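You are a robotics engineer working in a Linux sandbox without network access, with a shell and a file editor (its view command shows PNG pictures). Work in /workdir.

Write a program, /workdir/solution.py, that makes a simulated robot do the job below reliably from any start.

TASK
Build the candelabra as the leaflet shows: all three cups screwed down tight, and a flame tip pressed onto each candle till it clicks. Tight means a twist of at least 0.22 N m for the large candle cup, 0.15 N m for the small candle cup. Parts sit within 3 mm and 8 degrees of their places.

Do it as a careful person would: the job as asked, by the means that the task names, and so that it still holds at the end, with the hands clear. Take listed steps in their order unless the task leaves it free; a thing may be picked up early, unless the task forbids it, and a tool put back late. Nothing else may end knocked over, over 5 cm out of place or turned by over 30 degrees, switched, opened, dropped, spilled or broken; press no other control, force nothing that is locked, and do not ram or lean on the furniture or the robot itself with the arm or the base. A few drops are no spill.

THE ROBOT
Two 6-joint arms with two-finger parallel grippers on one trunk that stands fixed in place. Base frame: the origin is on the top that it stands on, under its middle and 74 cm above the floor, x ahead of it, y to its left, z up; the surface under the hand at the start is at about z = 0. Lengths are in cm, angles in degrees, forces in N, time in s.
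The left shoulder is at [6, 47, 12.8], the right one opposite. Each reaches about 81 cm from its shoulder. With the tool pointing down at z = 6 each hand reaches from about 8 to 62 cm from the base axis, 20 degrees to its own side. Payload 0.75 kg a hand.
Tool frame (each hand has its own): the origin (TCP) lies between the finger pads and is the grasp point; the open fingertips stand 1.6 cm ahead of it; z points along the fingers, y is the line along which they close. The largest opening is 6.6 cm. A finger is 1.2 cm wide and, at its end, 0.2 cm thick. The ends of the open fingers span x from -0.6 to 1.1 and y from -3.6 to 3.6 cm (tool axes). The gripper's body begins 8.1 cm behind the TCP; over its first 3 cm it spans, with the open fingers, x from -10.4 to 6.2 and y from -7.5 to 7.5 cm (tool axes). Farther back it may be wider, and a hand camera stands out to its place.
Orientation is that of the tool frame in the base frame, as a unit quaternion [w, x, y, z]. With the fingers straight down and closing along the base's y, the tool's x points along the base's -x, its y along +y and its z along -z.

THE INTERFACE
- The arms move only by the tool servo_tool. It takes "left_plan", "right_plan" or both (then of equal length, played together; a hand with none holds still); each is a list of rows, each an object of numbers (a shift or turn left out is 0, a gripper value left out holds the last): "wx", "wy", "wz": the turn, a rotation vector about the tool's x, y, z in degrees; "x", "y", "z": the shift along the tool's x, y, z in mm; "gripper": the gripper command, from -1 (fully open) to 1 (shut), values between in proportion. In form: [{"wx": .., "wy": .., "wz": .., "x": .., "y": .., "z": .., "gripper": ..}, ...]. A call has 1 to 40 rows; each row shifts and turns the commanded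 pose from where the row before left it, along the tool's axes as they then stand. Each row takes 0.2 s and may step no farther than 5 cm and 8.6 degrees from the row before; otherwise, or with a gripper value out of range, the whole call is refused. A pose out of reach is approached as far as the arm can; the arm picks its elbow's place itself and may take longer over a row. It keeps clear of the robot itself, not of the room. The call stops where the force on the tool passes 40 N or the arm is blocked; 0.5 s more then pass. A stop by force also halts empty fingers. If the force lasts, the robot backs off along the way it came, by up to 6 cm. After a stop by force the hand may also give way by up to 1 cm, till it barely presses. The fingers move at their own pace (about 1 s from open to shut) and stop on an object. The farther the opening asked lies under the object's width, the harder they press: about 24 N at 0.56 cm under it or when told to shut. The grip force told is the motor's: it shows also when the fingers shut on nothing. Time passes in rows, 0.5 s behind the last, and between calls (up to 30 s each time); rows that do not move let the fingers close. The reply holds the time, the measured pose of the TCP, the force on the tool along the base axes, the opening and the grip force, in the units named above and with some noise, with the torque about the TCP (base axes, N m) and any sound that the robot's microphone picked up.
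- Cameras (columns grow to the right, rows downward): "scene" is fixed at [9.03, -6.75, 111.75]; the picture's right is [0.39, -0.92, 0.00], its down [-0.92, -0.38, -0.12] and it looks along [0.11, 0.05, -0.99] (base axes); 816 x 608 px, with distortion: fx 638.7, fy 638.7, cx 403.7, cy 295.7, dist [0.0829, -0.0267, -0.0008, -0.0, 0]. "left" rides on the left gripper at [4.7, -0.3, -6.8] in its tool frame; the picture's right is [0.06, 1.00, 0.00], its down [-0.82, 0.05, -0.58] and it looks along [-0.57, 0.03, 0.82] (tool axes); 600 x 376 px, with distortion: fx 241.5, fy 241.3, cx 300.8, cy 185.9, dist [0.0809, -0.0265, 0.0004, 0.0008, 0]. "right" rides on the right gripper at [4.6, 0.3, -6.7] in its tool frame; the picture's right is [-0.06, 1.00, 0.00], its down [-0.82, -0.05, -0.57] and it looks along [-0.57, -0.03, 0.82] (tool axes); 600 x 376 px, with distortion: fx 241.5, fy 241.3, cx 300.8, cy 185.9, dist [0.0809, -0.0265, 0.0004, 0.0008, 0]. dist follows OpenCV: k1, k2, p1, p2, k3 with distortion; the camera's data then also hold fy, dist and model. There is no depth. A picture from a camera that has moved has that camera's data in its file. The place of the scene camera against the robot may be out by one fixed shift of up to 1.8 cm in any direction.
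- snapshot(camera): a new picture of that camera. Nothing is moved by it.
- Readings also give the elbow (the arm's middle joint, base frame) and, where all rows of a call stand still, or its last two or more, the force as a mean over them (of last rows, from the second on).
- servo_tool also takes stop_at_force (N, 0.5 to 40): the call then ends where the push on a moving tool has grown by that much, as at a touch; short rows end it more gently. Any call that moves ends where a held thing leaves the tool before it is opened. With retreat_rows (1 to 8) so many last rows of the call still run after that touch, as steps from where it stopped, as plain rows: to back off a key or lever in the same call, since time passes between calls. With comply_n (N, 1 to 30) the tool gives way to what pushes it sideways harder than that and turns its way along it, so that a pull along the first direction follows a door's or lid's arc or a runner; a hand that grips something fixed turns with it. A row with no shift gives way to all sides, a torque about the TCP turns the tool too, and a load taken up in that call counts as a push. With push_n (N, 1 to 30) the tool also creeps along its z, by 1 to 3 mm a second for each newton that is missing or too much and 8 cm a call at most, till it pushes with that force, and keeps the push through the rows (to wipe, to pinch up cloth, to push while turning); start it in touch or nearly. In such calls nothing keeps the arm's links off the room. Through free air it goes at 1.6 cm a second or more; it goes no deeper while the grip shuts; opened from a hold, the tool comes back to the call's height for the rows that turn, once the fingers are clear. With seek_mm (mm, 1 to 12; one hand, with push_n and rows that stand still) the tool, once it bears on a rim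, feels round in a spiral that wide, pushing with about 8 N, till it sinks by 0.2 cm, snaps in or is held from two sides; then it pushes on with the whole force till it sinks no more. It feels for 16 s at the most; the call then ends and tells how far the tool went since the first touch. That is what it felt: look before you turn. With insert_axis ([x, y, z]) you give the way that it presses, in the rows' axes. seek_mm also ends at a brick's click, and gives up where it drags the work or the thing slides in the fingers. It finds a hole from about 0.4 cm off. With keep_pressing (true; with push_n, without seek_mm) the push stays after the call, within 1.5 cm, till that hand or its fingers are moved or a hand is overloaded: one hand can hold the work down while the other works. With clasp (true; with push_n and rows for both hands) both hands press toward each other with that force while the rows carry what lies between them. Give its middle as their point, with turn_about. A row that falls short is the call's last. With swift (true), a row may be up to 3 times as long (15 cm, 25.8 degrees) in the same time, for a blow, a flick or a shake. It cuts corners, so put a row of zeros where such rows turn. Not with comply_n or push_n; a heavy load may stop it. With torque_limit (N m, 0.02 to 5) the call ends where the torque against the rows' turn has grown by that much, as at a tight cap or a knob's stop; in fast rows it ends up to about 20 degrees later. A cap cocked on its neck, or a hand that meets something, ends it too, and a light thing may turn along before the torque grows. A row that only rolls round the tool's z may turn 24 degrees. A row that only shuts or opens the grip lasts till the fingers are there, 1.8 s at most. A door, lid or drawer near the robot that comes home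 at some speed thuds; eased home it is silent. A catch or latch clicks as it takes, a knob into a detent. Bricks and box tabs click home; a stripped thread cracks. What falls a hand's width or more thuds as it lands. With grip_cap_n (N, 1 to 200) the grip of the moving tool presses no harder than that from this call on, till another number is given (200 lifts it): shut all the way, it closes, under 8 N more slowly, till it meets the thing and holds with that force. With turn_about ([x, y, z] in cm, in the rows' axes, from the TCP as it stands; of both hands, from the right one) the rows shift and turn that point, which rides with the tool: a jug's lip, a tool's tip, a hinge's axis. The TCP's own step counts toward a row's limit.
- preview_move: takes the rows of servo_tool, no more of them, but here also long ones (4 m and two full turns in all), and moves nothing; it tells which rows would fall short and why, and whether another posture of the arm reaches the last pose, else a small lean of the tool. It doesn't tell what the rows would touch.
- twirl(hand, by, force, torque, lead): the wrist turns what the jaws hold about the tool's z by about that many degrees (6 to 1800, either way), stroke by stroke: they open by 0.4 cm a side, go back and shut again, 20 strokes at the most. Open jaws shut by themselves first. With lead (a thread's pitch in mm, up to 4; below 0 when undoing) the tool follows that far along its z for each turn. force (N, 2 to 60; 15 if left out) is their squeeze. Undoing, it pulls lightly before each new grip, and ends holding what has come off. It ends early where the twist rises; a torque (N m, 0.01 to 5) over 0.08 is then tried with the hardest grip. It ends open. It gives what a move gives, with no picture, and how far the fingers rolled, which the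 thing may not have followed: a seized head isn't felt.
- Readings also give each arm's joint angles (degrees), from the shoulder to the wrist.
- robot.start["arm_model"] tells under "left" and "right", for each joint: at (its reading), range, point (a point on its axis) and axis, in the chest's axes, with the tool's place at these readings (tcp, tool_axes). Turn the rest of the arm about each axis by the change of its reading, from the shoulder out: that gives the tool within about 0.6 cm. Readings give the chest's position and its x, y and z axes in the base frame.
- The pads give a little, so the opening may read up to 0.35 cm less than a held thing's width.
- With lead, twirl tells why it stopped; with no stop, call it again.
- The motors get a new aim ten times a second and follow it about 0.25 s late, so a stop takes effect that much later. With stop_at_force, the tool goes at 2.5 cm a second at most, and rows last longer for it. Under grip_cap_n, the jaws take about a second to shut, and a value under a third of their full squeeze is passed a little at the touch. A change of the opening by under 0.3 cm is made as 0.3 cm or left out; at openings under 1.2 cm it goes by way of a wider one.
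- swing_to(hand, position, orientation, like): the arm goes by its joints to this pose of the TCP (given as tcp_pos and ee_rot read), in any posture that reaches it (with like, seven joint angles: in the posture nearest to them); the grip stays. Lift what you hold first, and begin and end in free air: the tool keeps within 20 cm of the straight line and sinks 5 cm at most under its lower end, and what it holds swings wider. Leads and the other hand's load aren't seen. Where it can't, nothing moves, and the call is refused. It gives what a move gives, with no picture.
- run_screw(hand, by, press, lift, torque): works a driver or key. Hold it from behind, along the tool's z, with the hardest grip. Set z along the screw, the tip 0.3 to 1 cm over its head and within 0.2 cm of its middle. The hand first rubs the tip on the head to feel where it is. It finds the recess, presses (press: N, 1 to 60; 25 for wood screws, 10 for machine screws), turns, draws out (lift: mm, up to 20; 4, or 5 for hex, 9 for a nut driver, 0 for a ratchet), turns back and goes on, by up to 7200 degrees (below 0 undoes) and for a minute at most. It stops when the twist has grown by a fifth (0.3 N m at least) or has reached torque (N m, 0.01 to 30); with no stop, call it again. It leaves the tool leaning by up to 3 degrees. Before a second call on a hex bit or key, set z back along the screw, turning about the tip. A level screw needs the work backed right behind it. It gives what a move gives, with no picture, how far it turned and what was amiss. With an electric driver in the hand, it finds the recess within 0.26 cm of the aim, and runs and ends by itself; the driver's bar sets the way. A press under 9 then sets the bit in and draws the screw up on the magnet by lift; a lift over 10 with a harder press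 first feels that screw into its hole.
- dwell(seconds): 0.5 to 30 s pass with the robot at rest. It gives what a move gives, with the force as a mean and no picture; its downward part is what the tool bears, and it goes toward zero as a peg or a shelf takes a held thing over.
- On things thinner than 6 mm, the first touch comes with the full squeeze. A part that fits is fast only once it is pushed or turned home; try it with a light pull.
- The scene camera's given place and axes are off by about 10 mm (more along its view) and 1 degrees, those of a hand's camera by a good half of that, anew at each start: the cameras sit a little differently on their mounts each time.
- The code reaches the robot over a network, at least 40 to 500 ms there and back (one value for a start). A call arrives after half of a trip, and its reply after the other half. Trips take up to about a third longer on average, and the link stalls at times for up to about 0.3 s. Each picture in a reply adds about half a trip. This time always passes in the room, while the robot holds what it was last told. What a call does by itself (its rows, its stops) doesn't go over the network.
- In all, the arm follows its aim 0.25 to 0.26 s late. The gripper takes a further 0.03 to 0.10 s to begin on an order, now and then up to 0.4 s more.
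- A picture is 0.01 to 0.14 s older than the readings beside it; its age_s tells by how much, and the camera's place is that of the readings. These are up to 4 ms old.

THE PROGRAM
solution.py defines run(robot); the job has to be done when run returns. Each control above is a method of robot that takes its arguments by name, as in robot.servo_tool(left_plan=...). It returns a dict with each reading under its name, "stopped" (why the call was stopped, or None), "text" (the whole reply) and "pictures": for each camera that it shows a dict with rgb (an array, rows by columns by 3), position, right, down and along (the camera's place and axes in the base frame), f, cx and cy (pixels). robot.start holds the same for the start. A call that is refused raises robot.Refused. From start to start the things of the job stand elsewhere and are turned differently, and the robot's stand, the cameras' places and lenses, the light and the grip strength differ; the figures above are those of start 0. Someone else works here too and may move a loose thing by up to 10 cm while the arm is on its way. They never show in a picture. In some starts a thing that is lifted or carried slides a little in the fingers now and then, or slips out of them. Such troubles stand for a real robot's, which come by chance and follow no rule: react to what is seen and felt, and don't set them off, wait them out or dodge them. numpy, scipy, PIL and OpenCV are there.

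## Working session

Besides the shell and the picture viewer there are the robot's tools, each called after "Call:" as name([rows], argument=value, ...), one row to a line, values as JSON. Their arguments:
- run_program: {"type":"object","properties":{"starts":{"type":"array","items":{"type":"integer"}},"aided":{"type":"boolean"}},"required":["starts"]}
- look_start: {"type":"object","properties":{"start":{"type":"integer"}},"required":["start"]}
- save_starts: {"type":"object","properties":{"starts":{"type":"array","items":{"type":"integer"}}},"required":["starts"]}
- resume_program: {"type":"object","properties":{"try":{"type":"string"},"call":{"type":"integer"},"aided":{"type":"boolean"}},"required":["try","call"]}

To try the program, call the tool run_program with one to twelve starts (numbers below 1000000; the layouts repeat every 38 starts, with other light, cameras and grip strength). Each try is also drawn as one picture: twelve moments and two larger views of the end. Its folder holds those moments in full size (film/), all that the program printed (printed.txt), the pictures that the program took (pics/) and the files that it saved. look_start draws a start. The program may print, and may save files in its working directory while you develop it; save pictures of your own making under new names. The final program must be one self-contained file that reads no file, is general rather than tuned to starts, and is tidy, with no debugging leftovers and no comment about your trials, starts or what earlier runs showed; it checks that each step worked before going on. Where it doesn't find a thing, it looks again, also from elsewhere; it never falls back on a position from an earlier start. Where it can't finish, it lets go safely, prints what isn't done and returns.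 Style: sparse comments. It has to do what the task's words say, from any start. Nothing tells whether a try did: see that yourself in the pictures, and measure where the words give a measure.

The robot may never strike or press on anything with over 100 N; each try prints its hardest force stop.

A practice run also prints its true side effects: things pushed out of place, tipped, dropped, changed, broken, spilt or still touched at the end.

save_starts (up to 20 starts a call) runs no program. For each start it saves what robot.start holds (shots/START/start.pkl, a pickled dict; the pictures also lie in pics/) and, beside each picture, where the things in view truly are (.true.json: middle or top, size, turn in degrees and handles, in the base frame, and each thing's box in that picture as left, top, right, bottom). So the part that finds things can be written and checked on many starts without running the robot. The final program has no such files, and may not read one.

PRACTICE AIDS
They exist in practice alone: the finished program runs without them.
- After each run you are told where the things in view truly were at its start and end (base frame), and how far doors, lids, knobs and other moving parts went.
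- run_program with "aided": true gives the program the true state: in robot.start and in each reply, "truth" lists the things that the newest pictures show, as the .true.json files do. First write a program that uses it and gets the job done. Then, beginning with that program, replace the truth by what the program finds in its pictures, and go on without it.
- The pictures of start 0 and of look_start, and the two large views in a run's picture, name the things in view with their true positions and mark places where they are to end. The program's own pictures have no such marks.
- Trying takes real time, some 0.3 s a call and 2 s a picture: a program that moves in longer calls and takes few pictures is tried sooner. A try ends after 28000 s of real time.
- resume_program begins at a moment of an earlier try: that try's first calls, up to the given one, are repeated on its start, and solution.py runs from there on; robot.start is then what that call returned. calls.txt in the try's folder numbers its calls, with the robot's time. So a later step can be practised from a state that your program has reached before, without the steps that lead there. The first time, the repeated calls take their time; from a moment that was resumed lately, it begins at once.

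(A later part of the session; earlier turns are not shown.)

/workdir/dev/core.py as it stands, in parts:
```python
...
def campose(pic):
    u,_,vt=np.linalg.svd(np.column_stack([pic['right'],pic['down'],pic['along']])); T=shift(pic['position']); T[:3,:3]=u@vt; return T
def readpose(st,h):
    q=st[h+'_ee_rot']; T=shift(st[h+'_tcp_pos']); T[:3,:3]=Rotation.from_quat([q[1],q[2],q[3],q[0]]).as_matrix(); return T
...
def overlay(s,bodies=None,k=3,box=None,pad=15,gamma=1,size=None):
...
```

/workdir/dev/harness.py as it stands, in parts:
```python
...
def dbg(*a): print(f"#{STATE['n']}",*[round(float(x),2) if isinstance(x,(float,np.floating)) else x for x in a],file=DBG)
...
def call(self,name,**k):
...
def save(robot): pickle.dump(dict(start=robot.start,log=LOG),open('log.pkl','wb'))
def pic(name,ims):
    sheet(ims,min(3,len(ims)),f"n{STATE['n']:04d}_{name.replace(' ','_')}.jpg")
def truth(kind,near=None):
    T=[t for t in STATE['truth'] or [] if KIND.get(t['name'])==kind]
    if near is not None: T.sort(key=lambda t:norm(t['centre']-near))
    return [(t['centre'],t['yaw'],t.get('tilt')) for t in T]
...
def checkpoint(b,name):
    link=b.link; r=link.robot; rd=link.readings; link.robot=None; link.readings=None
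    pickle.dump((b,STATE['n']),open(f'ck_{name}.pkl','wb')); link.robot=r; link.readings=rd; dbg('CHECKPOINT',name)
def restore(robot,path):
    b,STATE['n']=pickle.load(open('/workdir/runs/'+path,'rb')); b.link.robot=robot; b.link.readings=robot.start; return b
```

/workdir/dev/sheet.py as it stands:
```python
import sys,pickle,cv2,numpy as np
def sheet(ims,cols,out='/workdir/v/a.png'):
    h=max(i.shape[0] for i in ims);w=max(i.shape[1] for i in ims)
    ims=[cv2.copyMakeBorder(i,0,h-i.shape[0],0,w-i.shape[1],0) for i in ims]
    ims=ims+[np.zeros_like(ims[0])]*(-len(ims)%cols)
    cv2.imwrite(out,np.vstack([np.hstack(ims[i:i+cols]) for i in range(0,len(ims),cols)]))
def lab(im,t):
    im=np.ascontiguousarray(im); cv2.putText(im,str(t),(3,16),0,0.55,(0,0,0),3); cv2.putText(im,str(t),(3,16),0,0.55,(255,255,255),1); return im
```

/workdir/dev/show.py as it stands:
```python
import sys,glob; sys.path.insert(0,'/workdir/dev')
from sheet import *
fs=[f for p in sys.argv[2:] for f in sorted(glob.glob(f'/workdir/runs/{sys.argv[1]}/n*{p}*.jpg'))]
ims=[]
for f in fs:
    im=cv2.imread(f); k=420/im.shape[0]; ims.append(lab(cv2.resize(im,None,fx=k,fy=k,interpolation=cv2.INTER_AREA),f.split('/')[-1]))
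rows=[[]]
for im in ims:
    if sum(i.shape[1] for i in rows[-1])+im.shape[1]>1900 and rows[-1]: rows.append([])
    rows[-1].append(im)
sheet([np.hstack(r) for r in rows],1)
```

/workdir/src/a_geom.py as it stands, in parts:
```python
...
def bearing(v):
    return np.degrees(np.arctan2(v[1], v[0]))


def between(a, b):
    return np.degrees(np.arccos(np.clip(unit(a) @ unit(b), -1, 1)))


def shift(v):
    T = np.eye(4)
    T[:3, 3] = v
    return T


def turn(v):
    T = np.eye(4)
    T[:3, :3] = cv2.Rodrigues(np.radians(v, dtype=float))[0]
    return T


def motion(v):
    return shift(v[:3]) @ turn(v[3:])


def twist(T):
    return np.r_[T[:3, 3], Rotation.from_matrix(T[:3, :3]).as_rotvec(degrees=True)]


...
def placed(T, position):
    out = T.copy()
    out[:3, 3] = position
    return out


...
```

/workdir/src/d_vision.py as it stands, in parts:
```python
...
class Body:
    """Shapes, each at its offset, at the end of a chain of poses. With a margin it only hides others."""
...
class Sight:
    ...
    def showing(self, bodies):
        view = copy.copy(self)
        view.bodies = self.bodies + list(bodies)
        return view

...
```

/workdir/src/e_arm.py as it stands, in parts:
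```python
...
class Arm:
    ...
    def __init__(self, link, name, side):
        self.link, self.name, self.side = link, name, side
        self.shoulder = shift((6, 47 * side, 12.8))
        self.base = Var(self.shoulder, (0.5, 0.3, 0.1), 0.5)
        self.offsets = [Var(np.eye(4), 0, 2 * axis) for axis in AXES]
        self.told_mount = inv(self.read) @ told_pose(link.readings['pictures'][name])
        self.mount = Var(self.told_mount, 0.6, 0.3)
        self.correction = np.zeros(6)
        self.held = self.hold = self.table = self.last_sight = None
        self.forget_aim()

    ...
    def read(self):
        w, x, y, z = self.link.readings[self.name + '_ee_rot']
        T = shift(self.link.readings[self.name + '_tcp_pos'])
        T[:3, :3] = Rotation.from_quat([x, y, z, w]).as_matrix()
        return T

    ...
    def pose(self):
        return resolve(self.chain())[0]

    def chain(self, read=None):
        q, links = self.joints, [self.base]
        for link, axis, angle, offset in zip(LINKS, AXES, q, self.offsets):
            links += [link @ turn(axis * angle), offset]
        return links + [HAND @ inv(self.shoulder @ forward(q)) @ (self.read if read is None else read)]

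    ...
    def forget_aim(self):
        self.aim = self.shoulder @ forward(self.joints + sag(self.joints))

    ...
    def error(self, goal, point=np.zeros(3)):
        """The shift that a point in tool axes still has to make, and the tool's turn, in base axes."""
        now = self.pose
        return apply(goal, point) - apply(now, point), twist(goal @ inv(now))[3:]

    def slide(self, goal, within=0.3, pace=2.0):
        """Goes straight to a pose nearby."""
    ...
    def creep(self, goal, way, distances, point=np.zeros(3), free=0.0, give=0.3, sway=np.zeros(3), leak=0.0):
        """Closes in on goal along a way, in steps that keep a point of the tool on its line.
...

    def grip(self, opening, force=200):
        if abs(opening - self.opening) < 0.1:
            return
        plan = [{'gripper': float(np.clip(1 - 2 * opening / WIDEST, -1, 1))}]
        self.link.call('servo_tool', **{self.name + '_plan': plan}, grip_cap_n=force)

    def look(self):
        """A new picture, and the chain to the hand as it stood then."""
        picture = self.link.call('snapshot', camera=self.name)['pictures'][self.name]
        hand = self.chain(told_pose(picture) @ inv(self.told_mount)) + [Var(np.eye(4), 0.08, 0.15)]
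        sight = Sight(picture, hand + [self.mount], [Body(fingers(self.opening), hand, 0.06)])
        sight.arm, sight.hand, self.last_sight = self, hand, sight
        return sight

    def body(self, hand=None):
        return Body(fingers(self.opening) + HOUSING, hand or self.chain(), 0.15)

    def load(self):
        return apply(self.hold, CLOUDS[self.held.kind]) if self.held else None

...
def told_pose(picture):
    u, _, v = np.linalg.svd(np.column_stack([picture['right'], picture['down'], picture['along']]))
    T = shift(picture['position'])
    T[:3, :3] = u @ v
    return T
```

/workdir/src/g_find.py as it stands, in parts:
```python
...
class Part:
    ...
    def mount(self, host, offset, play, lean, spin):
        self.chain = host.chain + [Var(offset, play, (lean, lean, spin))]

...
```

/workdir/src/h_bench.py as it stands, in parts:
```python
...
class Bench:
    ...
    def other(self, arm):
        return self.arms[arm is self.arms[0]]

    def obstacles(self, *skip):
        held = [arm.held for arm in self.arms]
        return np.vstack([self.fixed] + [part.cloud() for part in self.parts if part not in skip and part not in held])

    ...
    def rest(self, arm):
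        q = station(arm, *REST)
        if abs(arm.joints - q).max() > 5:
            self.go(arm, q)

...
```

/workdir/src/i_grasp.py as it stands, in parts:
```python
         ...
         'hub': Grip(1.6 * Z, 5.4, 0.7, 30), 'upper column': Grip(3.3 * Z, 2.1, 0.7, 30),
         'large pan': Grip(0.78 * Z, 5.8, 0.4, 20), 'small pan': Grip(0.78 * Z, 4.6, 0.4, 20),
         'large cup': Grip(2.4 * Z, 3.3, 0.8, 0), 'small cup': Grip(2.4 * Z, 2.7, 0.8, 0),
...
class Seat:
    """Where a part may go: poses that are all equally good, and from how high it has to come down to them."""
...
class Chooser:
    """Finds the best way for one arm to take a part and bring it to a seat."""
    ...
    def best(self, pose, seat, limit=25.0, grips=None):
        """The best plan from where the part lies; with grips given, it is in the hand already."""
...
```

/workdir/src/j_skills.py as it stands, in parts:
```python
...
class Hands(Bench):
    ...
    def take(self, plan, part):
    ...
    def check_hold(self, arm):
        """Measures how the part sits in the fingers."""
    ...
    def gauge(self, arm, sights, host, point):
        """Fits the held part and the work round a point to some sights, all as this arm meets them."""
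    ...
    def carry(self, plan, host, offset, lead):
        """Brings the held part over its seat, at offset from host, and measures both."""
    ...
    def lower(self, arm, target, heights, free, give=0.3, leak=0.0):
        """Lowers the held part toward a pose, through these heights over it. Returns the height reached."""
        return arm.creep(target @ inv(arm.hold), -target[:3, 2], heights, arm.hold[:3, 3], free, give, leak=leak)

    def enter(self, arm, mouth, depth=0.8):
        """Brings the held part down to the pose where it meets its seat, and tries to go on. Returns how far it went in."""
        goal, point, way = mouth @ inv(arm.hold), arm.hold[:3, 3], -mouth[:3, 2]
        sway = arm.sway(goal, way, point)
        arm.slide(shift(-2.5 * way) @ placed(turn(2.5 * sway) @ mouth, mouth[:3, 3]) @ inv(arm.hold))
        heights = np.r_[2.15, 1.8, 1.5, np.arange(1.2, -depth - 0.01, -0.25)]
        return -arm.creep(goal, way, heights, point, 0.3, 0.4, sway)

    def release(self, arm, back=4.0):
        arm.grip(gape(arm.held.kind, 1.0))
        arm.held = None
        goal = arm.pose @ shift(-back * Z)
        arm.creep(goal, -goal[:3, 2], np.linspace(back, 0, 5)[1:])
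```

```bash
cd /workdir; cat runs/017_start18/debug.txt; python dev/show.py 017_start18 hold gauge
```

```text
#138 PLAN bead right 3.37 45.0 0.0 [108.    15.57 128.13 -60.73  53.78 134.13] [  49.66   27.68   87.17   39.8    88.02 -123.22]
#142 resight bead 0.88 [ 10.07 -12.03   1.  ] [ 0.03  0.    0.03  0.03 -0.   -0.03]
#146 resight bead 0.83 [ 10.05 -12.     1.  ] [ 0.06 -0.    0.06  0.01 -0.02 -0.01]
#152 reached 0.05 (array([ 0.05, -0.05, -0.  ]), array([ 0.11,  0.04, -2.23]))
#159 hold bead 0.71 open 3.04 [-0.01 -0.01 -0.    0.04 -0.23 -0.  ]
#166 gauge bead [0.82, 0.72] hold [-0.03 -0.03 -0.01  0.23  0.08  0.  ] foot [-0.03 -0.05 -0.04  0.12 -0.04 -0.  ] doubt [0.48 0.31 0.32]
#169    creep 2.15 left 2.17 lat mm [-2.2  -2.14 -0.01] ang [ 2.96  1.62 -2.57] [4.8, 5.2, 3.6]
#170    creep 1.8 left 1.24 lat mm [ 0.11 -1.72 -0.  ] ang [ 3.15  0.93 -2.19] [9.5, 11.0, 2.3]
#171    creep 1.5 left 1.35 lat mm [ 1.76 -1.6  -0.  ] ang [ 2.59  1.11 -2.07] [9.4, 12.7, 2.3]
#172    creep 1.2 left 1.19 lat mm [ 1.25 -1.09 -0.  ] ang [ 1.97  0.67 -1.6 ] [9.1, 12.6, 2.3]
#173    creep 0.95 left 0.94 lat mm [ 2.57 -1.14  0.  ] ang [ 1.6   0.72 -1.32] [8.5, 12.1, 2.4]
#174    creep 0.7 left 0.64 lat mm [0.67 0.42 0.  ] ang [ 1.04  0.28 -1.  ] [9.0, 12.1, 2.3]
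#175    creep 0.45 left 0.46 lat mm [0.46 0.69 0.  ] ang [ 0.56  0.34 -0.68] [8.9, 10.8, 2.1]
#176    creep 0.2 left 0.19 lat mm [0.03 0.4  0.  ] ang [ 0.12 -0.   -0.39] [9.4, 12.1, 2.0]
#177    creep -0.05 left 0.01 lat mm [-0.11 -0.01 -0.  ] ang [-0.08 -0.13  0.06] [9.3, 10.5, 1.4]
#178    creep -0.3 left -0.02 lat mm [ 0.24 -0.32 -0.  ] ang [-0.55  0.04  0.39] [7.7, 11.2, 2.9]
#179    creep -0.55 left -0.03 lat mm [ 0.25 -0.35 -0.  ] ang [-1.43 -0.2   0.48] [7.9, 12.1, 4.3]
#179 in 0.03 [([22.0, -7.8, 20.6], 11.0, 1)] [([22.1, -7.7, 9.9], 113.0, 0)]
#182 hold bead 0.68 open 3.04 [ 0.07  0.06 -0.01 -0.38 -0.2  -0.  ]
#185    creep 2.15 left 1.93 lat mm [-1.36 -1.52 -0.  ] ang [ 2.99  1.38 -2.27] [6.7, 7.7, 3.5]
#186    creep 1.8 left 1.22 lat mm [ 0.49 -1.84 -0.  ] ang [ 3.    0.85 -2.06] [9.5, 12.0, 2.5]
#187    creep 1.5 left 1.39 lat mm [ 2.36 -1.21  0.  ] ang [ 2.46  0.97 -2.21] [9.0, 11.9, 2.5]
#188    creep 1.2 left 1.21 lat mm [ 1.63 -0.03  0.  ] ang [ 2.05  0.51 -1.83] [8.8, 11.9, 2.9]
#189    creep 0.95 left 1.0 lat mm [ 1.56 -0.51  0.  ] ang [ 1.57  0.58 -1.51] [9.7, 11.9, 2.0]
#190    creep 0.7 left 0.7 lat mm [ 0.22 -0.06  0.  ] ang [ 0.86  0.26 -0.98] [8.6, 13.2, 1.2]
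#191    creep 0.45 left 0.43 lat mm [0.19 0.07 0.  ] ang [ 0.46  0.16 -0.7 ] [8.8, 11.8, 1.8]
#192    creep 0.2 left 0.18 lat mm [-0.33  0.22 -0.  ] ang [ 0.51  0.02 -0.23] [9.2, 11.6, 2.4]
#193    creep -0.05 left -0.01 lat mm [-0.22 -0.13 -0.  ] ang [-0.08  0.05  0.15] [7.1, 10.6, 0.7]
#194    creep -0.3 left -0.08 lat mm [ 0.34 -0.62 -0.  ] ang [-0.83 -0.06  0.19] [8.6, 12.5, 3.0]
#195    creep -0.55 left -0.09 lat mm [ 0.53 -0.65 -0.  ] ang [-1.59  0.    0.76] [8.6, 11.4, 4.5]
#195 in 0.09 [([22.0, -7.8, 20.5], 11.0, 1)] [([22.1, -7.7, 9.9], 113.0, 0)]
#198 hold bead 0.68 open 3.04 [ 0.1   0.06 -0.01 -0.41 -0.08 -0.  ]
#200    creep 2.15 left 2.04 lat mm [-2.6  -1.11 -0.01] ang [ 3.1   1.3  -1.99] [5.9, 6.8, 3.0]
#201    creep 1.8 left 1.34 lat mm [-0.68 -0.44 -0.  ] ang [ 3.03  0.82 -2.  ] [10.1, 13.0, 1.9]
#202    creep 1.5 left 1.34 lat mm [ 0.62 -0.54 -0.  ] ang [ 2.59  0.85 -1.56] [11.0, 12.4, 2.6]
#203    creep 1.2 left 1.14 lat mm [ 3.43 -1.69  0.  ] ang [ 1.55  0.4  -1.79] [9.2, 11.8, 2.9]
#204    creep 0.95 left 1.03 lat mm [ 2.26 -1.34  0.  ] ang [ 1.53  0.37 -1.52] [9.3, 12.4, 2.9]
#205    creep 0.7 left 0.69 lat mm [0.69 0.39 0.  ] ang [ 0.98  0.44 -1.06] [9.2, 12.6, 1.6]
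#206    creep 0.45 left 0.45 lat mm [ 1.38 -0.07  0.  ] ang [ 0.43  0.47 -0.57] [9.1, 12.4, 1.5]
#207    creep 0.2 left 0.34 lat mm [-0.    0.62  0.  ] ang [ 0.27  0.24 -0.27] [7.5, 11.1, 2.3]
#208    creep -0.05 left -0.02 lat mm [ 0.54 -0.76 -0.  ] ang [-0.38  0.22 -0.02] [8.9, 12.3, 1.8]
#209    creep -0.3 left -0.09 lat mm [ 1.03 -0.57  0.  ] ang [-0.87 -0.27  0.18] [8.6, 11.9, 4.5]
#210    creep -0.55 left -0.1 lat mm [ 1.02 -0.65  0.  ] ang [-1.34 -0.21  0.25] [8.2, 12.6, 5.4]
#210 in 0.1 [([22.1, -7.8, 20.6], 12.0, 1)] [([22.1, -7.7, 9.9], 113.0, 0)]
#213 hold bead 0.66 open 3.04 [-0.07 -0.03  0.01 -0.28 -0.17 -0.  ]
```

View /workdir/v/a.png

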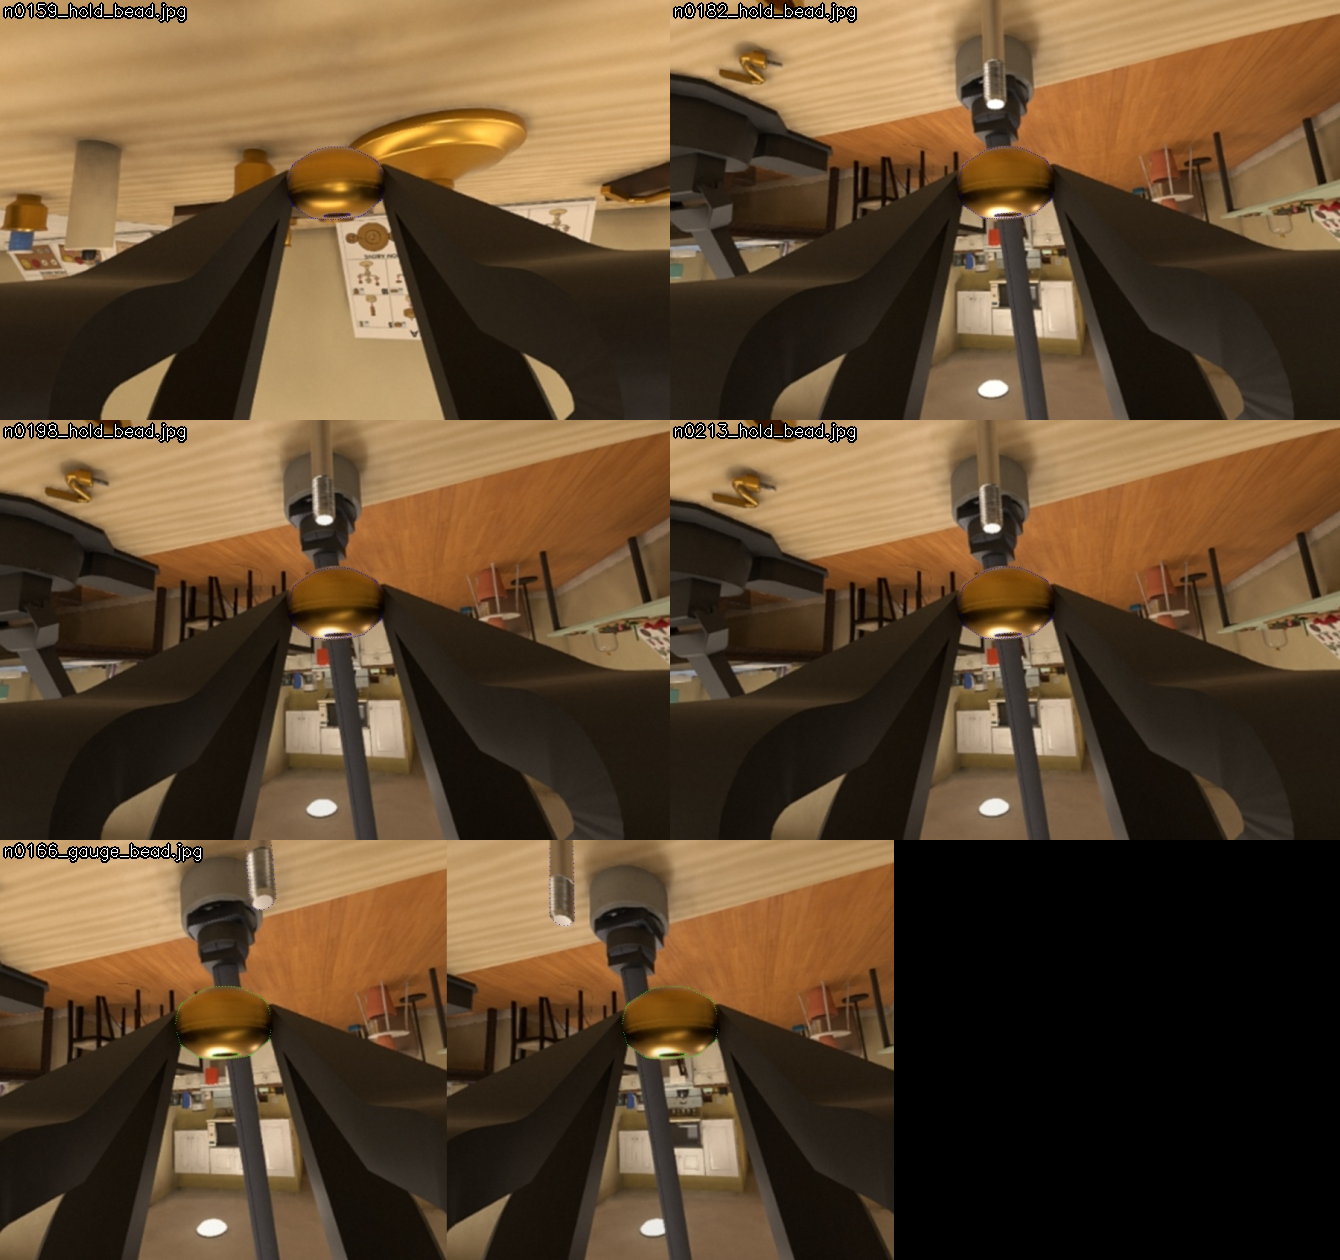

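```bash
cd /workdir; cat > solution.py <<'E'
import sys; sys.path.insert(0,'/workdir/dev')
from harness import *
def run(robot):
    try:
        STATE['keep']=False; b=restore(robot,'014_start18/ck_vase.pkl'); foot=b.parts[0]
        kind,z,fall=('bead',7.8,4)
        part=[p for p in b.parts if p.kind==kind][0]; lead=19.7-z
        seat=Seat([foot.pose@shift(z*Z)@s for s in SPINS],lead,fall)
        plan=min(filter(None,[Chooser(a,kind,b.obstacles(part)).best(part.pose,seat) for a in b.arms]),key=lambda p:p.cost); a=plan.arm
        b.rest(b.other(a)); b.take(plan,part); offset=inv(foot.pose)@plan.pose
        b.carry(plan,foot,offset,lead); b.link.call('dwell',seconds=.5); b.tmp=plan,offset,lead; checkpoint(b,'bead_over')
        for off in ((0,0),(.25,0),(0,.25),(-.25,0)):
            target=foot.pose@offset; mouth=shift((*off,0))@target@shift(lead*Z)
            went=b.enter(a,mouth,.5); dbg('in',off,went,truth(kind),truth('foot'))
            if went<.3:
                ax=(a.pose[:3,:3].T@-Z).tolist()
                r=b.link.call('servo_tool',**{a.name+'_plan':[{}]*2},push_n=5,seek_mm=4,insert_axis=ax); a.forget_aim()
                dbg(r['text']); dbg(a.error(target@shift(lead*Z)@inv(a.hold),a.hold[:3,3]),truth(kind),truth('foot'))
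            h=-(a.error(target@inv(a.hold),a.hold[:3,3])[0][2])
            b.lower(a,target,np.r_[np.arange(h+.7,lead+2,.7),lead+2.5],0); b.check_hold(a); b.carry(plan,foot,offset,lead)
    except Exception: dbg(traceback.format_exc()); print('failed')
E
```

```text
(no output)
```

Call:
resume_program(try="014_start18", call=138, aided=true)

```text
start 18: the program ran to its end; ended at 460 s after 154 calls; force stops 0; side effects: cd bead is still touched; picture: runs/018_start18/film.png
truly, at the start (base frame, cm): candelabra foot middle [28.2, -1.6, 9.9], turned 121.0 degrees; vase column middle [46.0, 10.9, 2.4], turned 178.0 degrees; column bead middle [10.2, -11.8, 1.0], turned -161.0 degrees; arm hub middle [23.5, 30.1, 1.4], turned 133.0 degrees; upper column middle [52.5, -32.0, 2.8], turned 100.0 degrees; large drip pan middle [35.1, -26.0, 2.6], turned -90.0 degrees; candle arm middle [10.2, 28.3, 0.7], turned -51.0 degrees; small drip pan middle [35.1, -34.5, 2.6], turned -90.0 degrees; candle arm middle [35.8, 15.7, 2.7], turned 150.0 degrees; small drip pan middle [35.1, -17.5, 2.6], turned -90.0 degrees; battery candle middle [39.0, -44.3, 3.4], turned -51.0 degrees; battery candle middle [49.5, -38.3, 3.4], turned -158.0 degrees; battery candle middle [14.3, -27.3, 3.4], turned 142.0 degrees; large candle cup middle [17.1, 12.6, 1.7], turned -109.0 degrees; small candle cup middle [18.1, -19.3, 1.7], turned -80.0 degrees; small candle cup middle [21.5, -45.1, 1.7], turned 165.0 degrees
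truly, at the end (base frame, cm): candelabra foot middle [22.0, -7.6, 9.9], turned 112.0 degrees; vase column middle [22.0, -7.7, 5.4], turned -125.0 degrees; column bead middle [21.0, -11.0, 23.6], turned -17.0 degrees; arm hub middle [23.5, 30.1, 1.4], turned 133.0 degrees; upper column middle [52.5, -32.0, 2.8], turned 100.0 degrees; large drip pan middle [35.1, -26.0, 2.6], turned -90.0 degrees; candle arm middle [10.2, 28.3, 0.7], turned -51.0 degrees; candle arm middle [35.8, 15.7, 2.7], turned 150.0 degrees; battery candle middle [39.0, -44.3, 3.4], turned -51.0 degrees; battery candle middle [49.5, -38.3, 3.4], turned -158.0 degrees; battery candle middle [14.3, -27.3, 3.4], turned 142.0 degrees; large candle cup middle [17.1, 12.6, 1.7], turned -109.0 degrees; small candle cup middle [18.1, -19.3, 1.7], turned -80.0 degrees; small candle cup middle [21.5, -45.1, 1.7], turned 165.0 degrees; flame tip middle [32.4, 34.2, 3.7], turned -89.0 degrees; flame tip middle [32.6, 27.2, 3.7], turned -89.0 degrees
```

```bash
cd /workdir; cat runs/018_start18/debug.txt | cut -c1-420 | grep -v "^left_\|^chest\|^right_el\|^right_j\|^right_ee"
```

```text
#142 resight bead 0.89 [ 10.14 -12.     1.  ] [ 0.02  0.    0.02  0.02  0.01 -0.02]
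#146 resight bead 0.88 [ 10.05 -12.02   1.  ] [ 0.04 -0.    0.05  0.01 -0.   -0.01]
#152 reached 0.05 (array([-0.01, -0.07, -0.1 ]), array([-0.2 , -0.1 , -0.35]))
#159 hold bead 0.43 open 3.08 [-0.34 -0.16 -0.08 -0.33  0.73 -0.  ]
#166 gauge bead [0.79, 0.74] hold [ 0.25  0.1   0.01  0.45 -0.65  0.  ] foot [ 0.04 -0.02  0.    0.09  0.    0.  ] doubt [0.45 0.29 0.29]
#167 CHECKPOINT bead_over
#179 in (0, 0) 0.04 [([22.0, -7.9, 20.6], -17.0, 1)] [([22.1, -7.7, 9.9], 113.0, 0)]
#180 time: 326.5
right_tcp_pos: [22.45, -7.69, 14.55]
right_force: [-0.4, 3.2, 2.6]
right_mean force: [2.23, 4.46, 4.05]
right_wrist_torque: [-0.11, 0.17, -0.02]
right_gripper_width: 3.08
right_grasp_force: 33.1
right joints allow a turn about the tool's z of: [290.0, -50.0]
#180 (array([ 0.  , -0.12,  7.19]), array([-1.85,  0.21,  0.88])) [([22.0, -7.7, 13.5], -17.0, 2)] [([22.1, -7.7, 9.9], 113.0, 0)]
#195 hold bead 0.65 open 3.08 [ 0.07  0.06 -0.01 -0.31 -0.38  0.  ]
#202 gauge bead [0.79, 0.74] hold [-0.05 -0.05  0.01  0.37  0.06  0.  ] foot [-0.02 -0.03 -0.    0.05 -0.01  0.  ] doubt [0.47 0.3  0.31]
#214 in (0.25, 0) -0.04 [([22.3, -7.9, 20.7], -17.0, 1)] [([22.1, -7.7, 9.9], 113.0, 0)]
#215 time: 373.2
right_tcp_pos: [22.5, -7.46, 16.53]
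right_force: [-1.5, -2.8, 6.9]
right_mean force: [0.6, -0.53, 6.68]
right_wrist_torque: [-0.18, 0.22, 0.0]
right_gripper_width: 3.08
right_grasp_force: 32.6
right joints allow a turn about the tool's z of: [290.0, -50.0]
the right tool went since the first touch: [-0.2, 0.41, -5.24]
#215 (array([-0.05, -0.36,  5.21]), array([-1.39, -0.36,  0.26])) [([22.1, -7.5, 15.5], -17.0, 3)] [([22.1, -7.6, 9.9], 112.0, 0)]
#227 hold bead 0.74 open 3.08 [ 0.02  0.02  0.    0.54 -1.29  0.  ]
#233 gauge bead [0.8, 0.71] hold [-0.02 -0.02  0.    0.5  -0.48 -0.  ] foot [-0.06  0.05 -0.01  0.04 -0.03  0.  ] doubt [0.47 0.3  0.32]
#245 in (0, 0.25) 0.32 [([22.0, -7.6, 20.4], -17.0, 1)] [([22.0, -7.6, 9.9], 112.0, 0)]
#250 hold bead 0.71 open 3.08 [ 0.03  0.03 -0.01  0.18 -0.07  0.  ]
#257 gauge bead [0.82, 0.72] hold [-0.03 -0.02  0.01  0.1   0.01  0.  ] foot [-0.02  0.01 -0.03  0.03 -0.02 -0.  ] doubt [0.47 0.31 0.32]
#269 in (-0.25, 0) -0.04 [([21.8, -7.8, 20.7], -17.0, 1)] [([22.0, -7.6, 9.9], 112.0, 0)]
#270 time: 437.7
right_tcp_pos: [22.33, -7.54, 14.49]
right_force: [1.2, -1.6, 3.6]
right_mean force: [1.95, 0.94, 5.24]
right_wrist_torque: [-0.13, 0.17, -0.03]
right_gripper_width: 3.08
right_grasp_force: 32.8
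right joints allow a turn about the tool's z of: [290.0, -50.0]
the right tool went since the first touch: [0.22, 0.21, -7.27]
#270 (array([ 0.01, -0.2 ,  7.23]), array([-1.4 ,  0.  ,  0.72])) [([22.0, -7.6, 13.4], -18.0, 2)] [([22.0, -7.6, 9.9], 112.0, 0)]
#285 hold bead 0.7 open 3.08 [ 0.01  0.01 -0.   -0.42  0.34 -0.  ]
#292 gauge bead [0.8, 0.69] hold [-0.   -0.    0.   -0.13  0.18 -0.  ] foot [-0.   -0.   -0.02  0.07 -0.02  0.  ] doubt [0.47 0.29 0.32]
```

```bash
cd /workdir; cat > solution.py <<'E'
import sys; sys.path.insert(0,'/workdir/dev')
from harness import *
def run(robot):
    try:
        b=restore(robot,'018_start18/ck_bead_over.pkl'); foot=b.parts[0]; plan,offset,lead=b.tmp; a=b.arms[1]; STATE['keep']=True
        target=foot.pose@offset; mouth=target@shift(lead*Z); dbg(foot.pose@shift(19.7*Z)[:,3],a.pose,a.hold)
        def see(tag):
            s=b.look(a); T0=foot.chain[0].T; h0=a.hold
            pic('pre',[overlay(s.showing([foot.body(),Body(SHAPES['bead'],s.hand+[a.hold])]),k=4,box=(220,20,380,220))])
            dbg(tag,'bead',(a.pose@a.hold@shift(Z))[:3,3],truth('bead'),a.joints,a.link.readings['right_force'])
            b.gauge(a,[s],foot,mouth[:3,3]); foot.chain[0].T=T0; a.hold=h0
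        see('start')
        goal, point, way = mouth @ inv(a.hold), a.hold[:3, 3], -Z
        sway = a.sway(goal, way, point)
        a.slide(shift(-2.5 * way) @ placed(turn(2.5 * sway) @ mouth, mouth[:3, 3]) @ inv(a.hold)); see('top')
        a.creep(goal,way,[2.15,1.8,1.5,1.2,.95,.7],point,.3,.4,sway); see('.7')
        a.creep(goal,way,[.45,.2],point,.3,.4,sway); see('.2')
        save(robot)
    except Exception: dbg(traceback.format_exc()); print('failed')
E
```

```text
(no output)
```

Call:
resume_program(try="018_start18", call=167, aided=true)

```text
start 18: the program ran to its end; ended at 313 s after 14 calls; force stops 0; side effects: cd bead is still touched; picture: runs/019_start18/film.png
truly, at the start (base frame, cm): candelabra foot middle [28.2, -1.6, 9.9], turned 121.0 degrees; vase column middle [46.0, 10.9, 2.4], turned 178.0 degrees; column bead middle [10.2, -11.8, 1.0], turned -161.0 degrees; arm hub middle [23.5, 30.1, 1.4], turned 133.0 degrees; upper column middle [52.5, -32.0, 2.8], turned 100.0 degrees; large drip pan middle [35.1, -26.0, 2.6], turned -90.0 degrees; candle arm middle [10.2, 28.3, 0.7], turned -51.0 degrees; small drip pan middle [35.1, -34.5, 2.6], turned -90.0 degrees; candle arm middle [35.8, 15.7, 2.7], turned 150.0 degrees; small drip pan middle [35.1, -17.5, 2.6], turned -90.0 degrees; battery candle middle [39.0, -44.3, 3.4], turned -51.0 degrees; battery candle middle [49.5, -38.3, 3.4], turned -158.0 degrees; battery candle middle [14.3, -27.3, 3.4], turned 142.0 degrees; large candle cup middle [17.1, 12.6, 1.7], turned -109.0 degrees; small candle cup middle [18.1, -19.3, 1.7], turned -80.0 degrees; small candle cup middle [21.5, -45.1, 1.7], turned 165.0 degrees
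truly, at the end (base frame, cm): candelabra foot middle [22.1, -7.7, 9.9], turned 113.0 degrees; vase column middle [22.1, -7.7, 5.4], turned -124.0 degrees; column bead middle [22.1, -7.9, 20.8], turned -16.0 degrees; arm hub middle [23.5, 30.1, 1.4], turned 133.0 degrees; upper column middle [52.5, -32.0, 2.8], turned 100.0 degrees; large drip pan middle [35.1, -26.0, 2.6], turned -90.0 degrees; candle arm middle [10.2, 28.3, 0.7], turned -51.0 degrees; candle arm middle [35.8, 15.7, 2.7], turned 150.0 degrees; small drip pan middle [35.1, -17.5, 2.6], turned -90.0 degrees; battery candle middle [39.0, -44.3, 3.4], turned -51.0 degrees; battery candle middle [49.5, -38.3, 3.4], turned -158.0 degrees; battery candle middle [14.3, -27.3, 3.4], turned 142.0 degrees; large candle cup middle [17.1, 12.6, 1.7], turned -109.0 degrees; small candle cup middle [18.1, -19.3, 1.7], turned -80.0 degrees; small candle cup middle [21.5, -45.1, 1.7], turned 165.0 degrees; flame tip middle [32.4, 34.2, 3.7], turned -89.0 degrees
```

```bash
cd /workdir; cat runs/019_start18/debug.txt | cut -c1-420; python dev/show.py 019_start18 pre; python - <<'E'
import sys,glob; sys.path.insert(0,'/workdir/dev')
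from sheet import *
sheet([cv2.imread(f) for f in sorted(glob.glob('/workdir/runs/019_start18/n*pre.jpg'))[::3]],2)
E
```

```text
#167 [21.86 -7.93 19.8   1.  ] [[  0.67  -0.27  -0.69  21.03]
 [ -0.18  -0.96   0.19 -11.34]
 [ -0.72  -0.    -0.7   24.89]
 [  0.     0.     0.     1.  ]] [[-0.61 -0.36 -0.71  1.17]
 [-0.5   0.87 -0.   -0.  ]
 [ 0.61  0.35 -0.71  1.82]
 [ 0.    0.    0.    1.  ]]
#168 start bead [ 20.57 -11.2   23.79] [([20.8, -11.1, 23.7], -17.0, 1)] [  48.    14.2   79.    41.9  105.6 -110.1] [7.5, 9.6, 2.7]
#168 gauge bead [0.83, 0.75] hold [ 0.01  0.   -0.   -0.04 -0.14 -0.  ] foot [-0.05  0.01 -0.02  0.02 -0.01 -0.  ] doubt [1.   0.79 0.76]
#171 top bead [22.01 -7.88 23.27] [([22.2, -7.8, 23.2], -13.0, 4)] [  51.2   24.    63.8   39.3  110.8 -105.9] [-8.9, -10.9, -5.8]
#171 gauge bead [0.69, 0.67] hold [ 0.    0.    0.   -0.2  -0.23  0.  ] foot [ 0.01 -0.01  0.02  0.11  0.01  0.  ] doubt [1.19 0.4  0.74]
#178 .7 bead [21.77 -7.93 21.6 ] [([22.0, -7.9, 21.5], -16.0, 1)] [  50.4   21.9   71.    40.5  105.2 -108.9] [9.9, 11.9, 2.1]
#178 gauge bead [0.78, 0.7] hold [ 0.04  0.03 -0.01 -0.16 -0.25 -0.  ] foot [ 0.12 -0.03  0.03  0.06  0.    0.  ] doubt [1.02 0.35 0.48]
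#181 .2 bead [21.89 -7.96 20.97] [([22.1, -7.9, 20.8], -16.0, 0)] [  49.8   21.4   73.2   41.1  103.4 -110.4] [9.1, 12.1, 2.0]
#181 gauge bead [0.77, 0.75] hold [ 0.08  0.07 -0.01 -0.4  -0.42 -0.  ] foot [ 0.13 -0.02  0.    0.06  0.   -0.  ] doubt [1.05 0.36 1.01]
```

View /workdir/v/a.png

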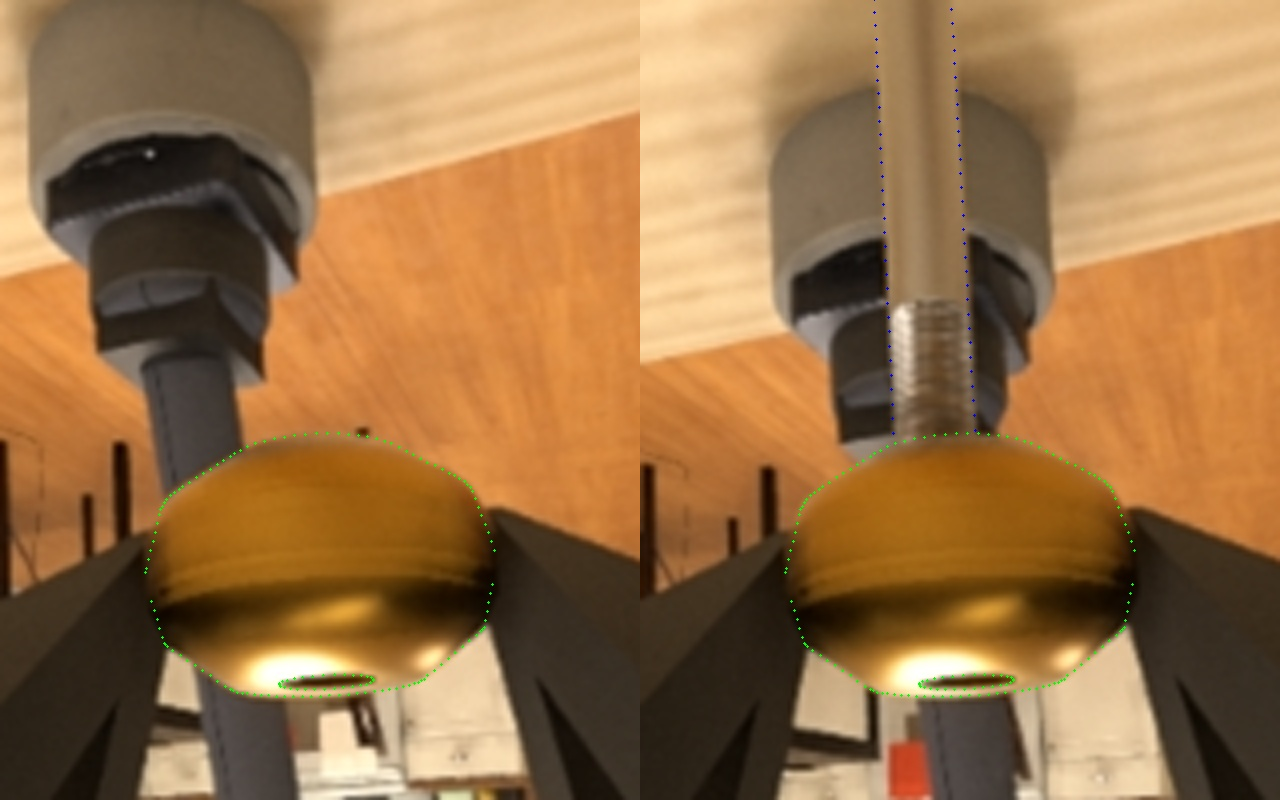

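```bash
cd /workdir; python - <<'E'
import sys; sys.path.insert(0,'dev')
from core import *
import core
L=pickle.load(open('runs/019_start18/log.pkl','rb'))
b,n=pickle.load(open('runs/018_start18/ck_bead_over.pkl','rb')); a=b.arms[1]
for e in L['log']:
    print(e['n'],twist(inv(a.told_mount)@inv(readpose(e['state'],'right'))@campose(e['pic'])),e['pic'].get('age_s'),e['state']['time'])
L=pickle.load(open('runs/013_start18/log.pkl','rb'))
for e in L['log'][::2]:
    a=b.arms[e['cam']=='right']
    print(e['n'],twist(inv(a.told_mount)@inv(readpose(e['state'],e['cam']))@campose(e['pic'])),e['pic'].get('age_s'),e['state']['time'])
print(e['pic'].keys(), L['start']['right_ee_rot'], e['pic']['position'], e['state']['right_tcp_pos'])
E
```

```text
168 [ 0.12 -0.01 -0.06  0.11  0.1  -0.  ] 0.121 302.7
171 [ 0.14 -0.   -0.07  0.16  0.02  0.03] 0.134 305.1
178 [ 0.17 -0.06 -0.1   0.12 -0.01  0.12] 0.13 310.8
181 [ 0.16 -0.03 -0.07  0.15  0.01  0.09] 0.113 312.9
5 [-0.13  0.03  0.05  0.19 -0.05 -0.  ] 0.119 11.2
9 [-0.05 -0.03  0.03  0.12 -0.04 -0.02] 0.113 16.3
13 [ 0.02 -0.1  -0.1  -0.08  0.13  0.16] 0.113 24.6
17 [-0.02 -0.09 -0.05  0.05  0.15  0.16] 0.126 32.5
21 [-0.11 -0.1  -0.07  0.13  0.17  0.09] 0.111 41.2
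25 [-0.16 -0.06 -0.04  0.14  0.13  0.04] 0.128 48.4
30 [ 0.15  0.02 -0.    0.08  0.09  0.08] 0.138 62.3
34 [-0.03 -0.   -0.01 -0.01  0.03 -0.01] 0.138 69.8
38 [-0.05 -0.1  -0.03  0.04 -0.02  0.09] 0.111 79.7
42 [ 0.03 -0.07 -0.08  0.05  0.02  0.01] 0.11 87.8
46 [ 0.04 -0.14 -0.12  0.16 -0.02 -0.02] 0.131 95.3
dict_keys(['position', 'right', 'down', 'along', 'f', 'cx', 'cy', 'fy', 'dist', 'model', 'age_s', 'rgb']) [-0.006, -0.003, 1.0, -0.008] [ 44.05 -58.01  29.09] [41.85, -53.73, 22.11]
```

```bash
cd /workdir; python - <<'E'
import sys; sys.path.insert(0,'dev')
from core import *
for run in ('013_start18','012_start3'):
    L=pickle.load(open(f'runs/{run}/log.pkl','rb'))
    for h in ('left','right'):
        E=[dict(state=L['start'],pic=L['start']['pictures'][h])]+[e for e in L['log'] if e['cam']==h]
        R=[readpose(e['state'],h) for e in E]; C=[campose(e['pic']) for e in E]
        M=np.array([twist(inv(r)@c) for r,c in zip(R,C)]); print(run,h,M.mean(0),M.std(0))
        # C = W R M
        def res(v): return np.concatenate([twist(inv(motion(v[:6])@r@motion(M.mean(0))@motion(v[6:]))@c)*[1,1,1,.3,.3,.3] for r,c in zip(R,C)])
        s=optimize.least_squares(res,np.zeros(12)); print('  W,M',s.x,s.fun.reshape(-1,6).std(0))
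        if h=='right' and run[2]=='3':
            for r,c,m,e in zip(R,C,M,E): print('    ',r[:3,3],r[:3,:3]@(m[:3]-M[:,:3].mean(0)),e['state']['right_joint angles'])
print(L['log'][0]['state'].keys())
E
```

```text
013_start18 left [  4.72  -0.25  -6.79 -28.09 -26.46  83.6 ] [0.08 0.06 0.02 0.1  0.08 0.04]
  W,M [ 0.09  0.07 -0.15 -0.02 -0.08  0.   -0.02  0.08 -0.07  0.01 -0.01 -0.01] [0.02 0.01 0.02 0.01 0.01 0.01]
013_start18 right [  4.7    0.26  -6.95 -26.85 -28.51  90.2 ] [0.08 0.07 0.02 0.07 0.06 0.05]
  W,M [ 0.1  -0.09  0.06 -0.03 -0.05 -0.01  0.02 -0.06  0.08  0.    0.01  0.  ] [0.01 0.02 0.01 0.01 0.01 0.01]
     [ 30.71 -17.43  25.22] [ 0.05 -0.05 -0.  ] [50.1, 6.1, 0.0, 77.8, 0.0, 97.3, 49.7]
     [ 32.95 -29.27  26.01] [ 0.1  -0.08  0.03] [33.4, -6.6, 0.0, 91.4, -0.1, 95.4, 138.4]
     [ 28.32 -29.93  26.05] [ 0.09 -0.08  0.01] [37.4, -14.5, 0.0, 99.4, 0.0, 95.2, 128.4]
     [ 39.02 -34.01  22.45] [ 0.12 -0.11  0.04] [37.6, -5.9, 0.0, 102.6, -30.0, 80.1, 87.7]
     [ 43.68 -20.97  28.19] [ 0.04 -0.08  0.01] [34.7, 23.8, 0.0, 46.0, -0.1, 110.0, 34.8]
     [ 22.12 -20.04  26.26] [ 0.09 -0.01  0.02] [68.6, -32.0, 0.0, 121.8, -18.7, 54.0, 30.6]
     [ 29.57 -24.16  26.04] [ 0.08 -0.07 -0.03] [44.1, -5.8, 0.0, 90.5, -0.1, 95.1, -30.9]
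     [ 33.25 -11.29  26.24] [ 0.04 -0.1  -0.01] [52.8, 19.5, 0.0, 56.8, -0.3, 103.4, -37.2]
     [ 38.08 -19.93  26.57] [ 0.03 -0.05 -0.01] [24.6, 4.5, 0.0, 84.2, 34.3, 84.9, -82.0]
     [ 32.98 -41.94  22.38] [ 0.05 -0.08  0.02] [10.6, -16.4, 0.0, 108.1, 0.0, 87.5, -124.0]
     [ 41.85 -53.73  22.11] [ 0.07 -0.11  0.02] [-10.5, 0.9, 0.0, 90.2, -0.2, 88.7, -130.8]
     [ 28.31 -21.25  26.51] [ 0.06 -0.09 -0.  ] [44.8, 4.5, 0.0, 78.5, 7.8, 108.7, -147.8]
012_start3 left [  4.7   -0.29  -6.79 -28.05 -26.47  83.65] [0.07 0.05 0.02 0.06 0.05 0.05]
  W,M [-0.02 -0.08 -0.06 -0.01  0.03  0.    0.01  0.04 -0.06 -0.    0.    0.01] [0.02 0.02 0.01 0.01 0.01 0.01]
012_start3 right [  4.71   0.31  -6.93 -26.84 -28.52  90.26] [0.06 0.07 0.02 0.06 0.05 0.07]
  W,M [-0.12  0.03  0.07 -0.01  0.03  0.02 -0.03 -0.03  0.05 -0.01 -0.02  0.01] [0.01 0.01 0.01 0.01 0.02 0.02]
dict_keys(['stopped', 'time', 'left_tcp_pos', 'left_ee_rot', 'left_force', 'left_wrist_torque', 'left_gripper_width', 'left_grasp_force', 'left_joint angles', 'left_elbow', 'right_tcp_pos', 'right_ee_rot', 'right_force', 'right_wrist_torque', 'right_gripper_width', 'right_grasp_force', 'right_joint angles', 'right_elbow', "left joints allow a turn about the tool's z of", 'chest position', 'chest axes'])
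```

```bash
cd /workdir; python - <<'E'
p='src/e_arm.py'; s=open(p).read()
s=s.replace("""        self.told_mount = inv(self.read) @ told_pose(link.readings['pictures'][name])
        self.mount = Var(self.told_mount, 0.6, 0.3)
""","""        self.mount = Var(inv(self.read) @ told_pose(link.readings['pictures'][name]), 0.6, 0.3)
""")
s=s.replace("def chain(self, read=None):","def chain(self):").replace("@ (self.read if read is None else read)]","@ self.read]")
s=s.replace("hand = self.chain(told_pose(picture) @ inv(self.told_mount)) + [","hand = self.chain() + [")
s=s.replace("""    def grip(self, opening""","""    def press(self, way, force, rows=2, **options):
        \"\"\"Lets the robot push along a way with this force.\"\"\"
        axis = (way @ self.pose[:3, :3]).tolist()
        reply = self.link.call('servo_tool', **{self.name + '_plan': [{}] * rows}, push_n=force, insert_axis=axis, **options)
        self.forget_aim()
        return reply

    def grip(self, opening""")
open(p,'w').write(s)
E
cat > solution.py <<'E'
import sys; sys.path.insert(0,'/workdir/dev')
from harness import *
def run(robot):
    try:
        STATE['keep']=False; b=restore(robot,'014_start18/ck_vase.pkl'); foot=b.parts[0]
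        for kind,z,fall in (('bead',7.8,4),('hub',9.8,3),('upper column',12.55,0),('large pan',18.15,0)):
            part=[p for p in b.parts if p.kind==kind][0]; lead=19.7-z
            spins=SPINS if kind!='hub' else [turn(Z*(a-bearing(foot.pose[:,0]))) for a in (-10,0,10,170,180,190)]
            seat=Seat([foot.pose@shift(z*Z)@s for s in spins],lead,fall)
            plan=min(filter(None,[Chooser(a,kind,b.obstacles(part)).best(part.pose,seat) for a in b.arms]),key=lambda p:p.cost); a=plan.arm
            dbg('PLAN',kind,a.name,plan.cost,between(-plan.grip[:3,2],Z),plan.fall,plan.pick,plan.put)
            b.rest(b.other(a)); b.take(plan,part); offset=inv(foot.pose)@plan.pose
            b.carry(plan,foot,offset,lead); target=foot.pose@offset
            went=b.enter(a,target@shift(lead*Z))
            dbg('in',went,a.error(target@shift(lead*Z)@inv(a.hold),a.hold[:3,3]),truth(kind),truth('foot'))
            if went<.4: a.press(-Z,5,seek_mm=4); dbg('seek',truth(kind),truth('foot'))
            h=-(a.error(target@inv(a.hold),a.hold[:3,3])[0][2])
            left=b.lower(a,target,np.r_[np.arange(h-.7,plan.fall+.6,-.8),plan.fall+.3,plan.fall+.15],99,.7,.3); dbg('down',left,a.error(target@inv(a.hold),a.hold[:3,3]),truth(kind),truth('foot'),b.link.readings[a.name+'_force'])
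            b.release(a); part.mount(foot,offset,.02,.2,4); dbg(truth(kind),truth('foot'))
            b.link.call('dwell',seconds=.5); checkpoint(b,kind.replace(' ','_'))
    except Exception: dbg(traceback.format_exc()); print('failed')
E
```

```text
(no output)
```

Call:
resume_program(try="014_start18", call=138, aided=true)

```text
start 18: the program ran to its end; ended at 555 s after 214 calls; force stops 0; side effects: none; picture: runs/020_start18/film.png
truly, at the start (base frame, cm): candelabra foot middle [28.2, -1.6, 9.9], turned 121.0 degrees; vase column middle [46.0, 10.9, 2.4], turned 178.0 degrees; column bead middle [10.2, -11.8, 1.0], turned -161.0 degrees; arm hub middle [23.5, 30.1, 1.4], turned 133.0 degrees; upper column middle [52.5, -32.0, 2.8], turned 100.0 degrees; large drip pan middle [35.1, -26.0, 2.6], turned -90.0 degrees; candle arm middle [10.2, 28.3, 0.7], turned -51.0 degrees; small drip pan middle [35.1, -34.5, 2.6], turned -90.0 degrees; candle arm middle [35.8, 15.7, 2.7], turned 150.0 degrees; small drip pan middle [35.1, -17.5, 2.6], turned -90.0 degrees; battery candle middle [39.0, -44.3, 3.4], turned -51.0 degrees; battery candle middle [49.5, -38.3, 3.4], turned -158.0 degrees; battery candle middle [14.3, -27.3, 3.4], turned 142.0 degrees; large candle cup middle [17.1, 12.6, 1.7], turned -109.0 degrees; small candle cup middle [18.1, -19.3, 1.7], turned -80.0 degrees; small candle cup middle [21.5, -45.1, 1.7], turned 165.0 degrees
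truly, at the end (base frame, cm): candelabra foot middle [22.1, -7.7, 9.9], turned 112.0 degrees; arm hub middle [22.0, -7.6, 11.2], turned -10.0 degrees; upper column middle [22.1, -7.7, 15.4], turned -131.0 degrees; large drip pan middle [22.1, -7.7, 18.8], turned -179.0 degrees; candle arm middle [10.2, 28.3, 0.7], turned -51.0 degrees; small drip pan middle [34.9, -34.6, 2.6], turned -90.0 degrees; candle arm middle [35.8, 15.7, 2.7], turned 150.0 degrees; small drip pan middle [34.8, -17.6, 2.6], turned -90.0 degrees; battery candle middle [39.0, -44.3, 3.4], turned -51.0 degrees; battery candle middle [49.5, -38.3, 3.4], turned -158.0 degrees; battery candle middle [14.3, -27.3, 3.4], turned 142.0 degrees; large candle cup middle [17.1, 12.6, 1.7], turned -109.0 degrees; small candle cup middle [18.1, -19.3, 1.7], turned -80.0 degrees; small candle cup middle [21.5, -45.1, 1.7], turned 165.0 degrees; flame tip middle [32.4, 34.2, 3.7], turned -89.0 degrees; flame tip middle [32.6, 27.2, 3.7], turned -89.0 degrees
```

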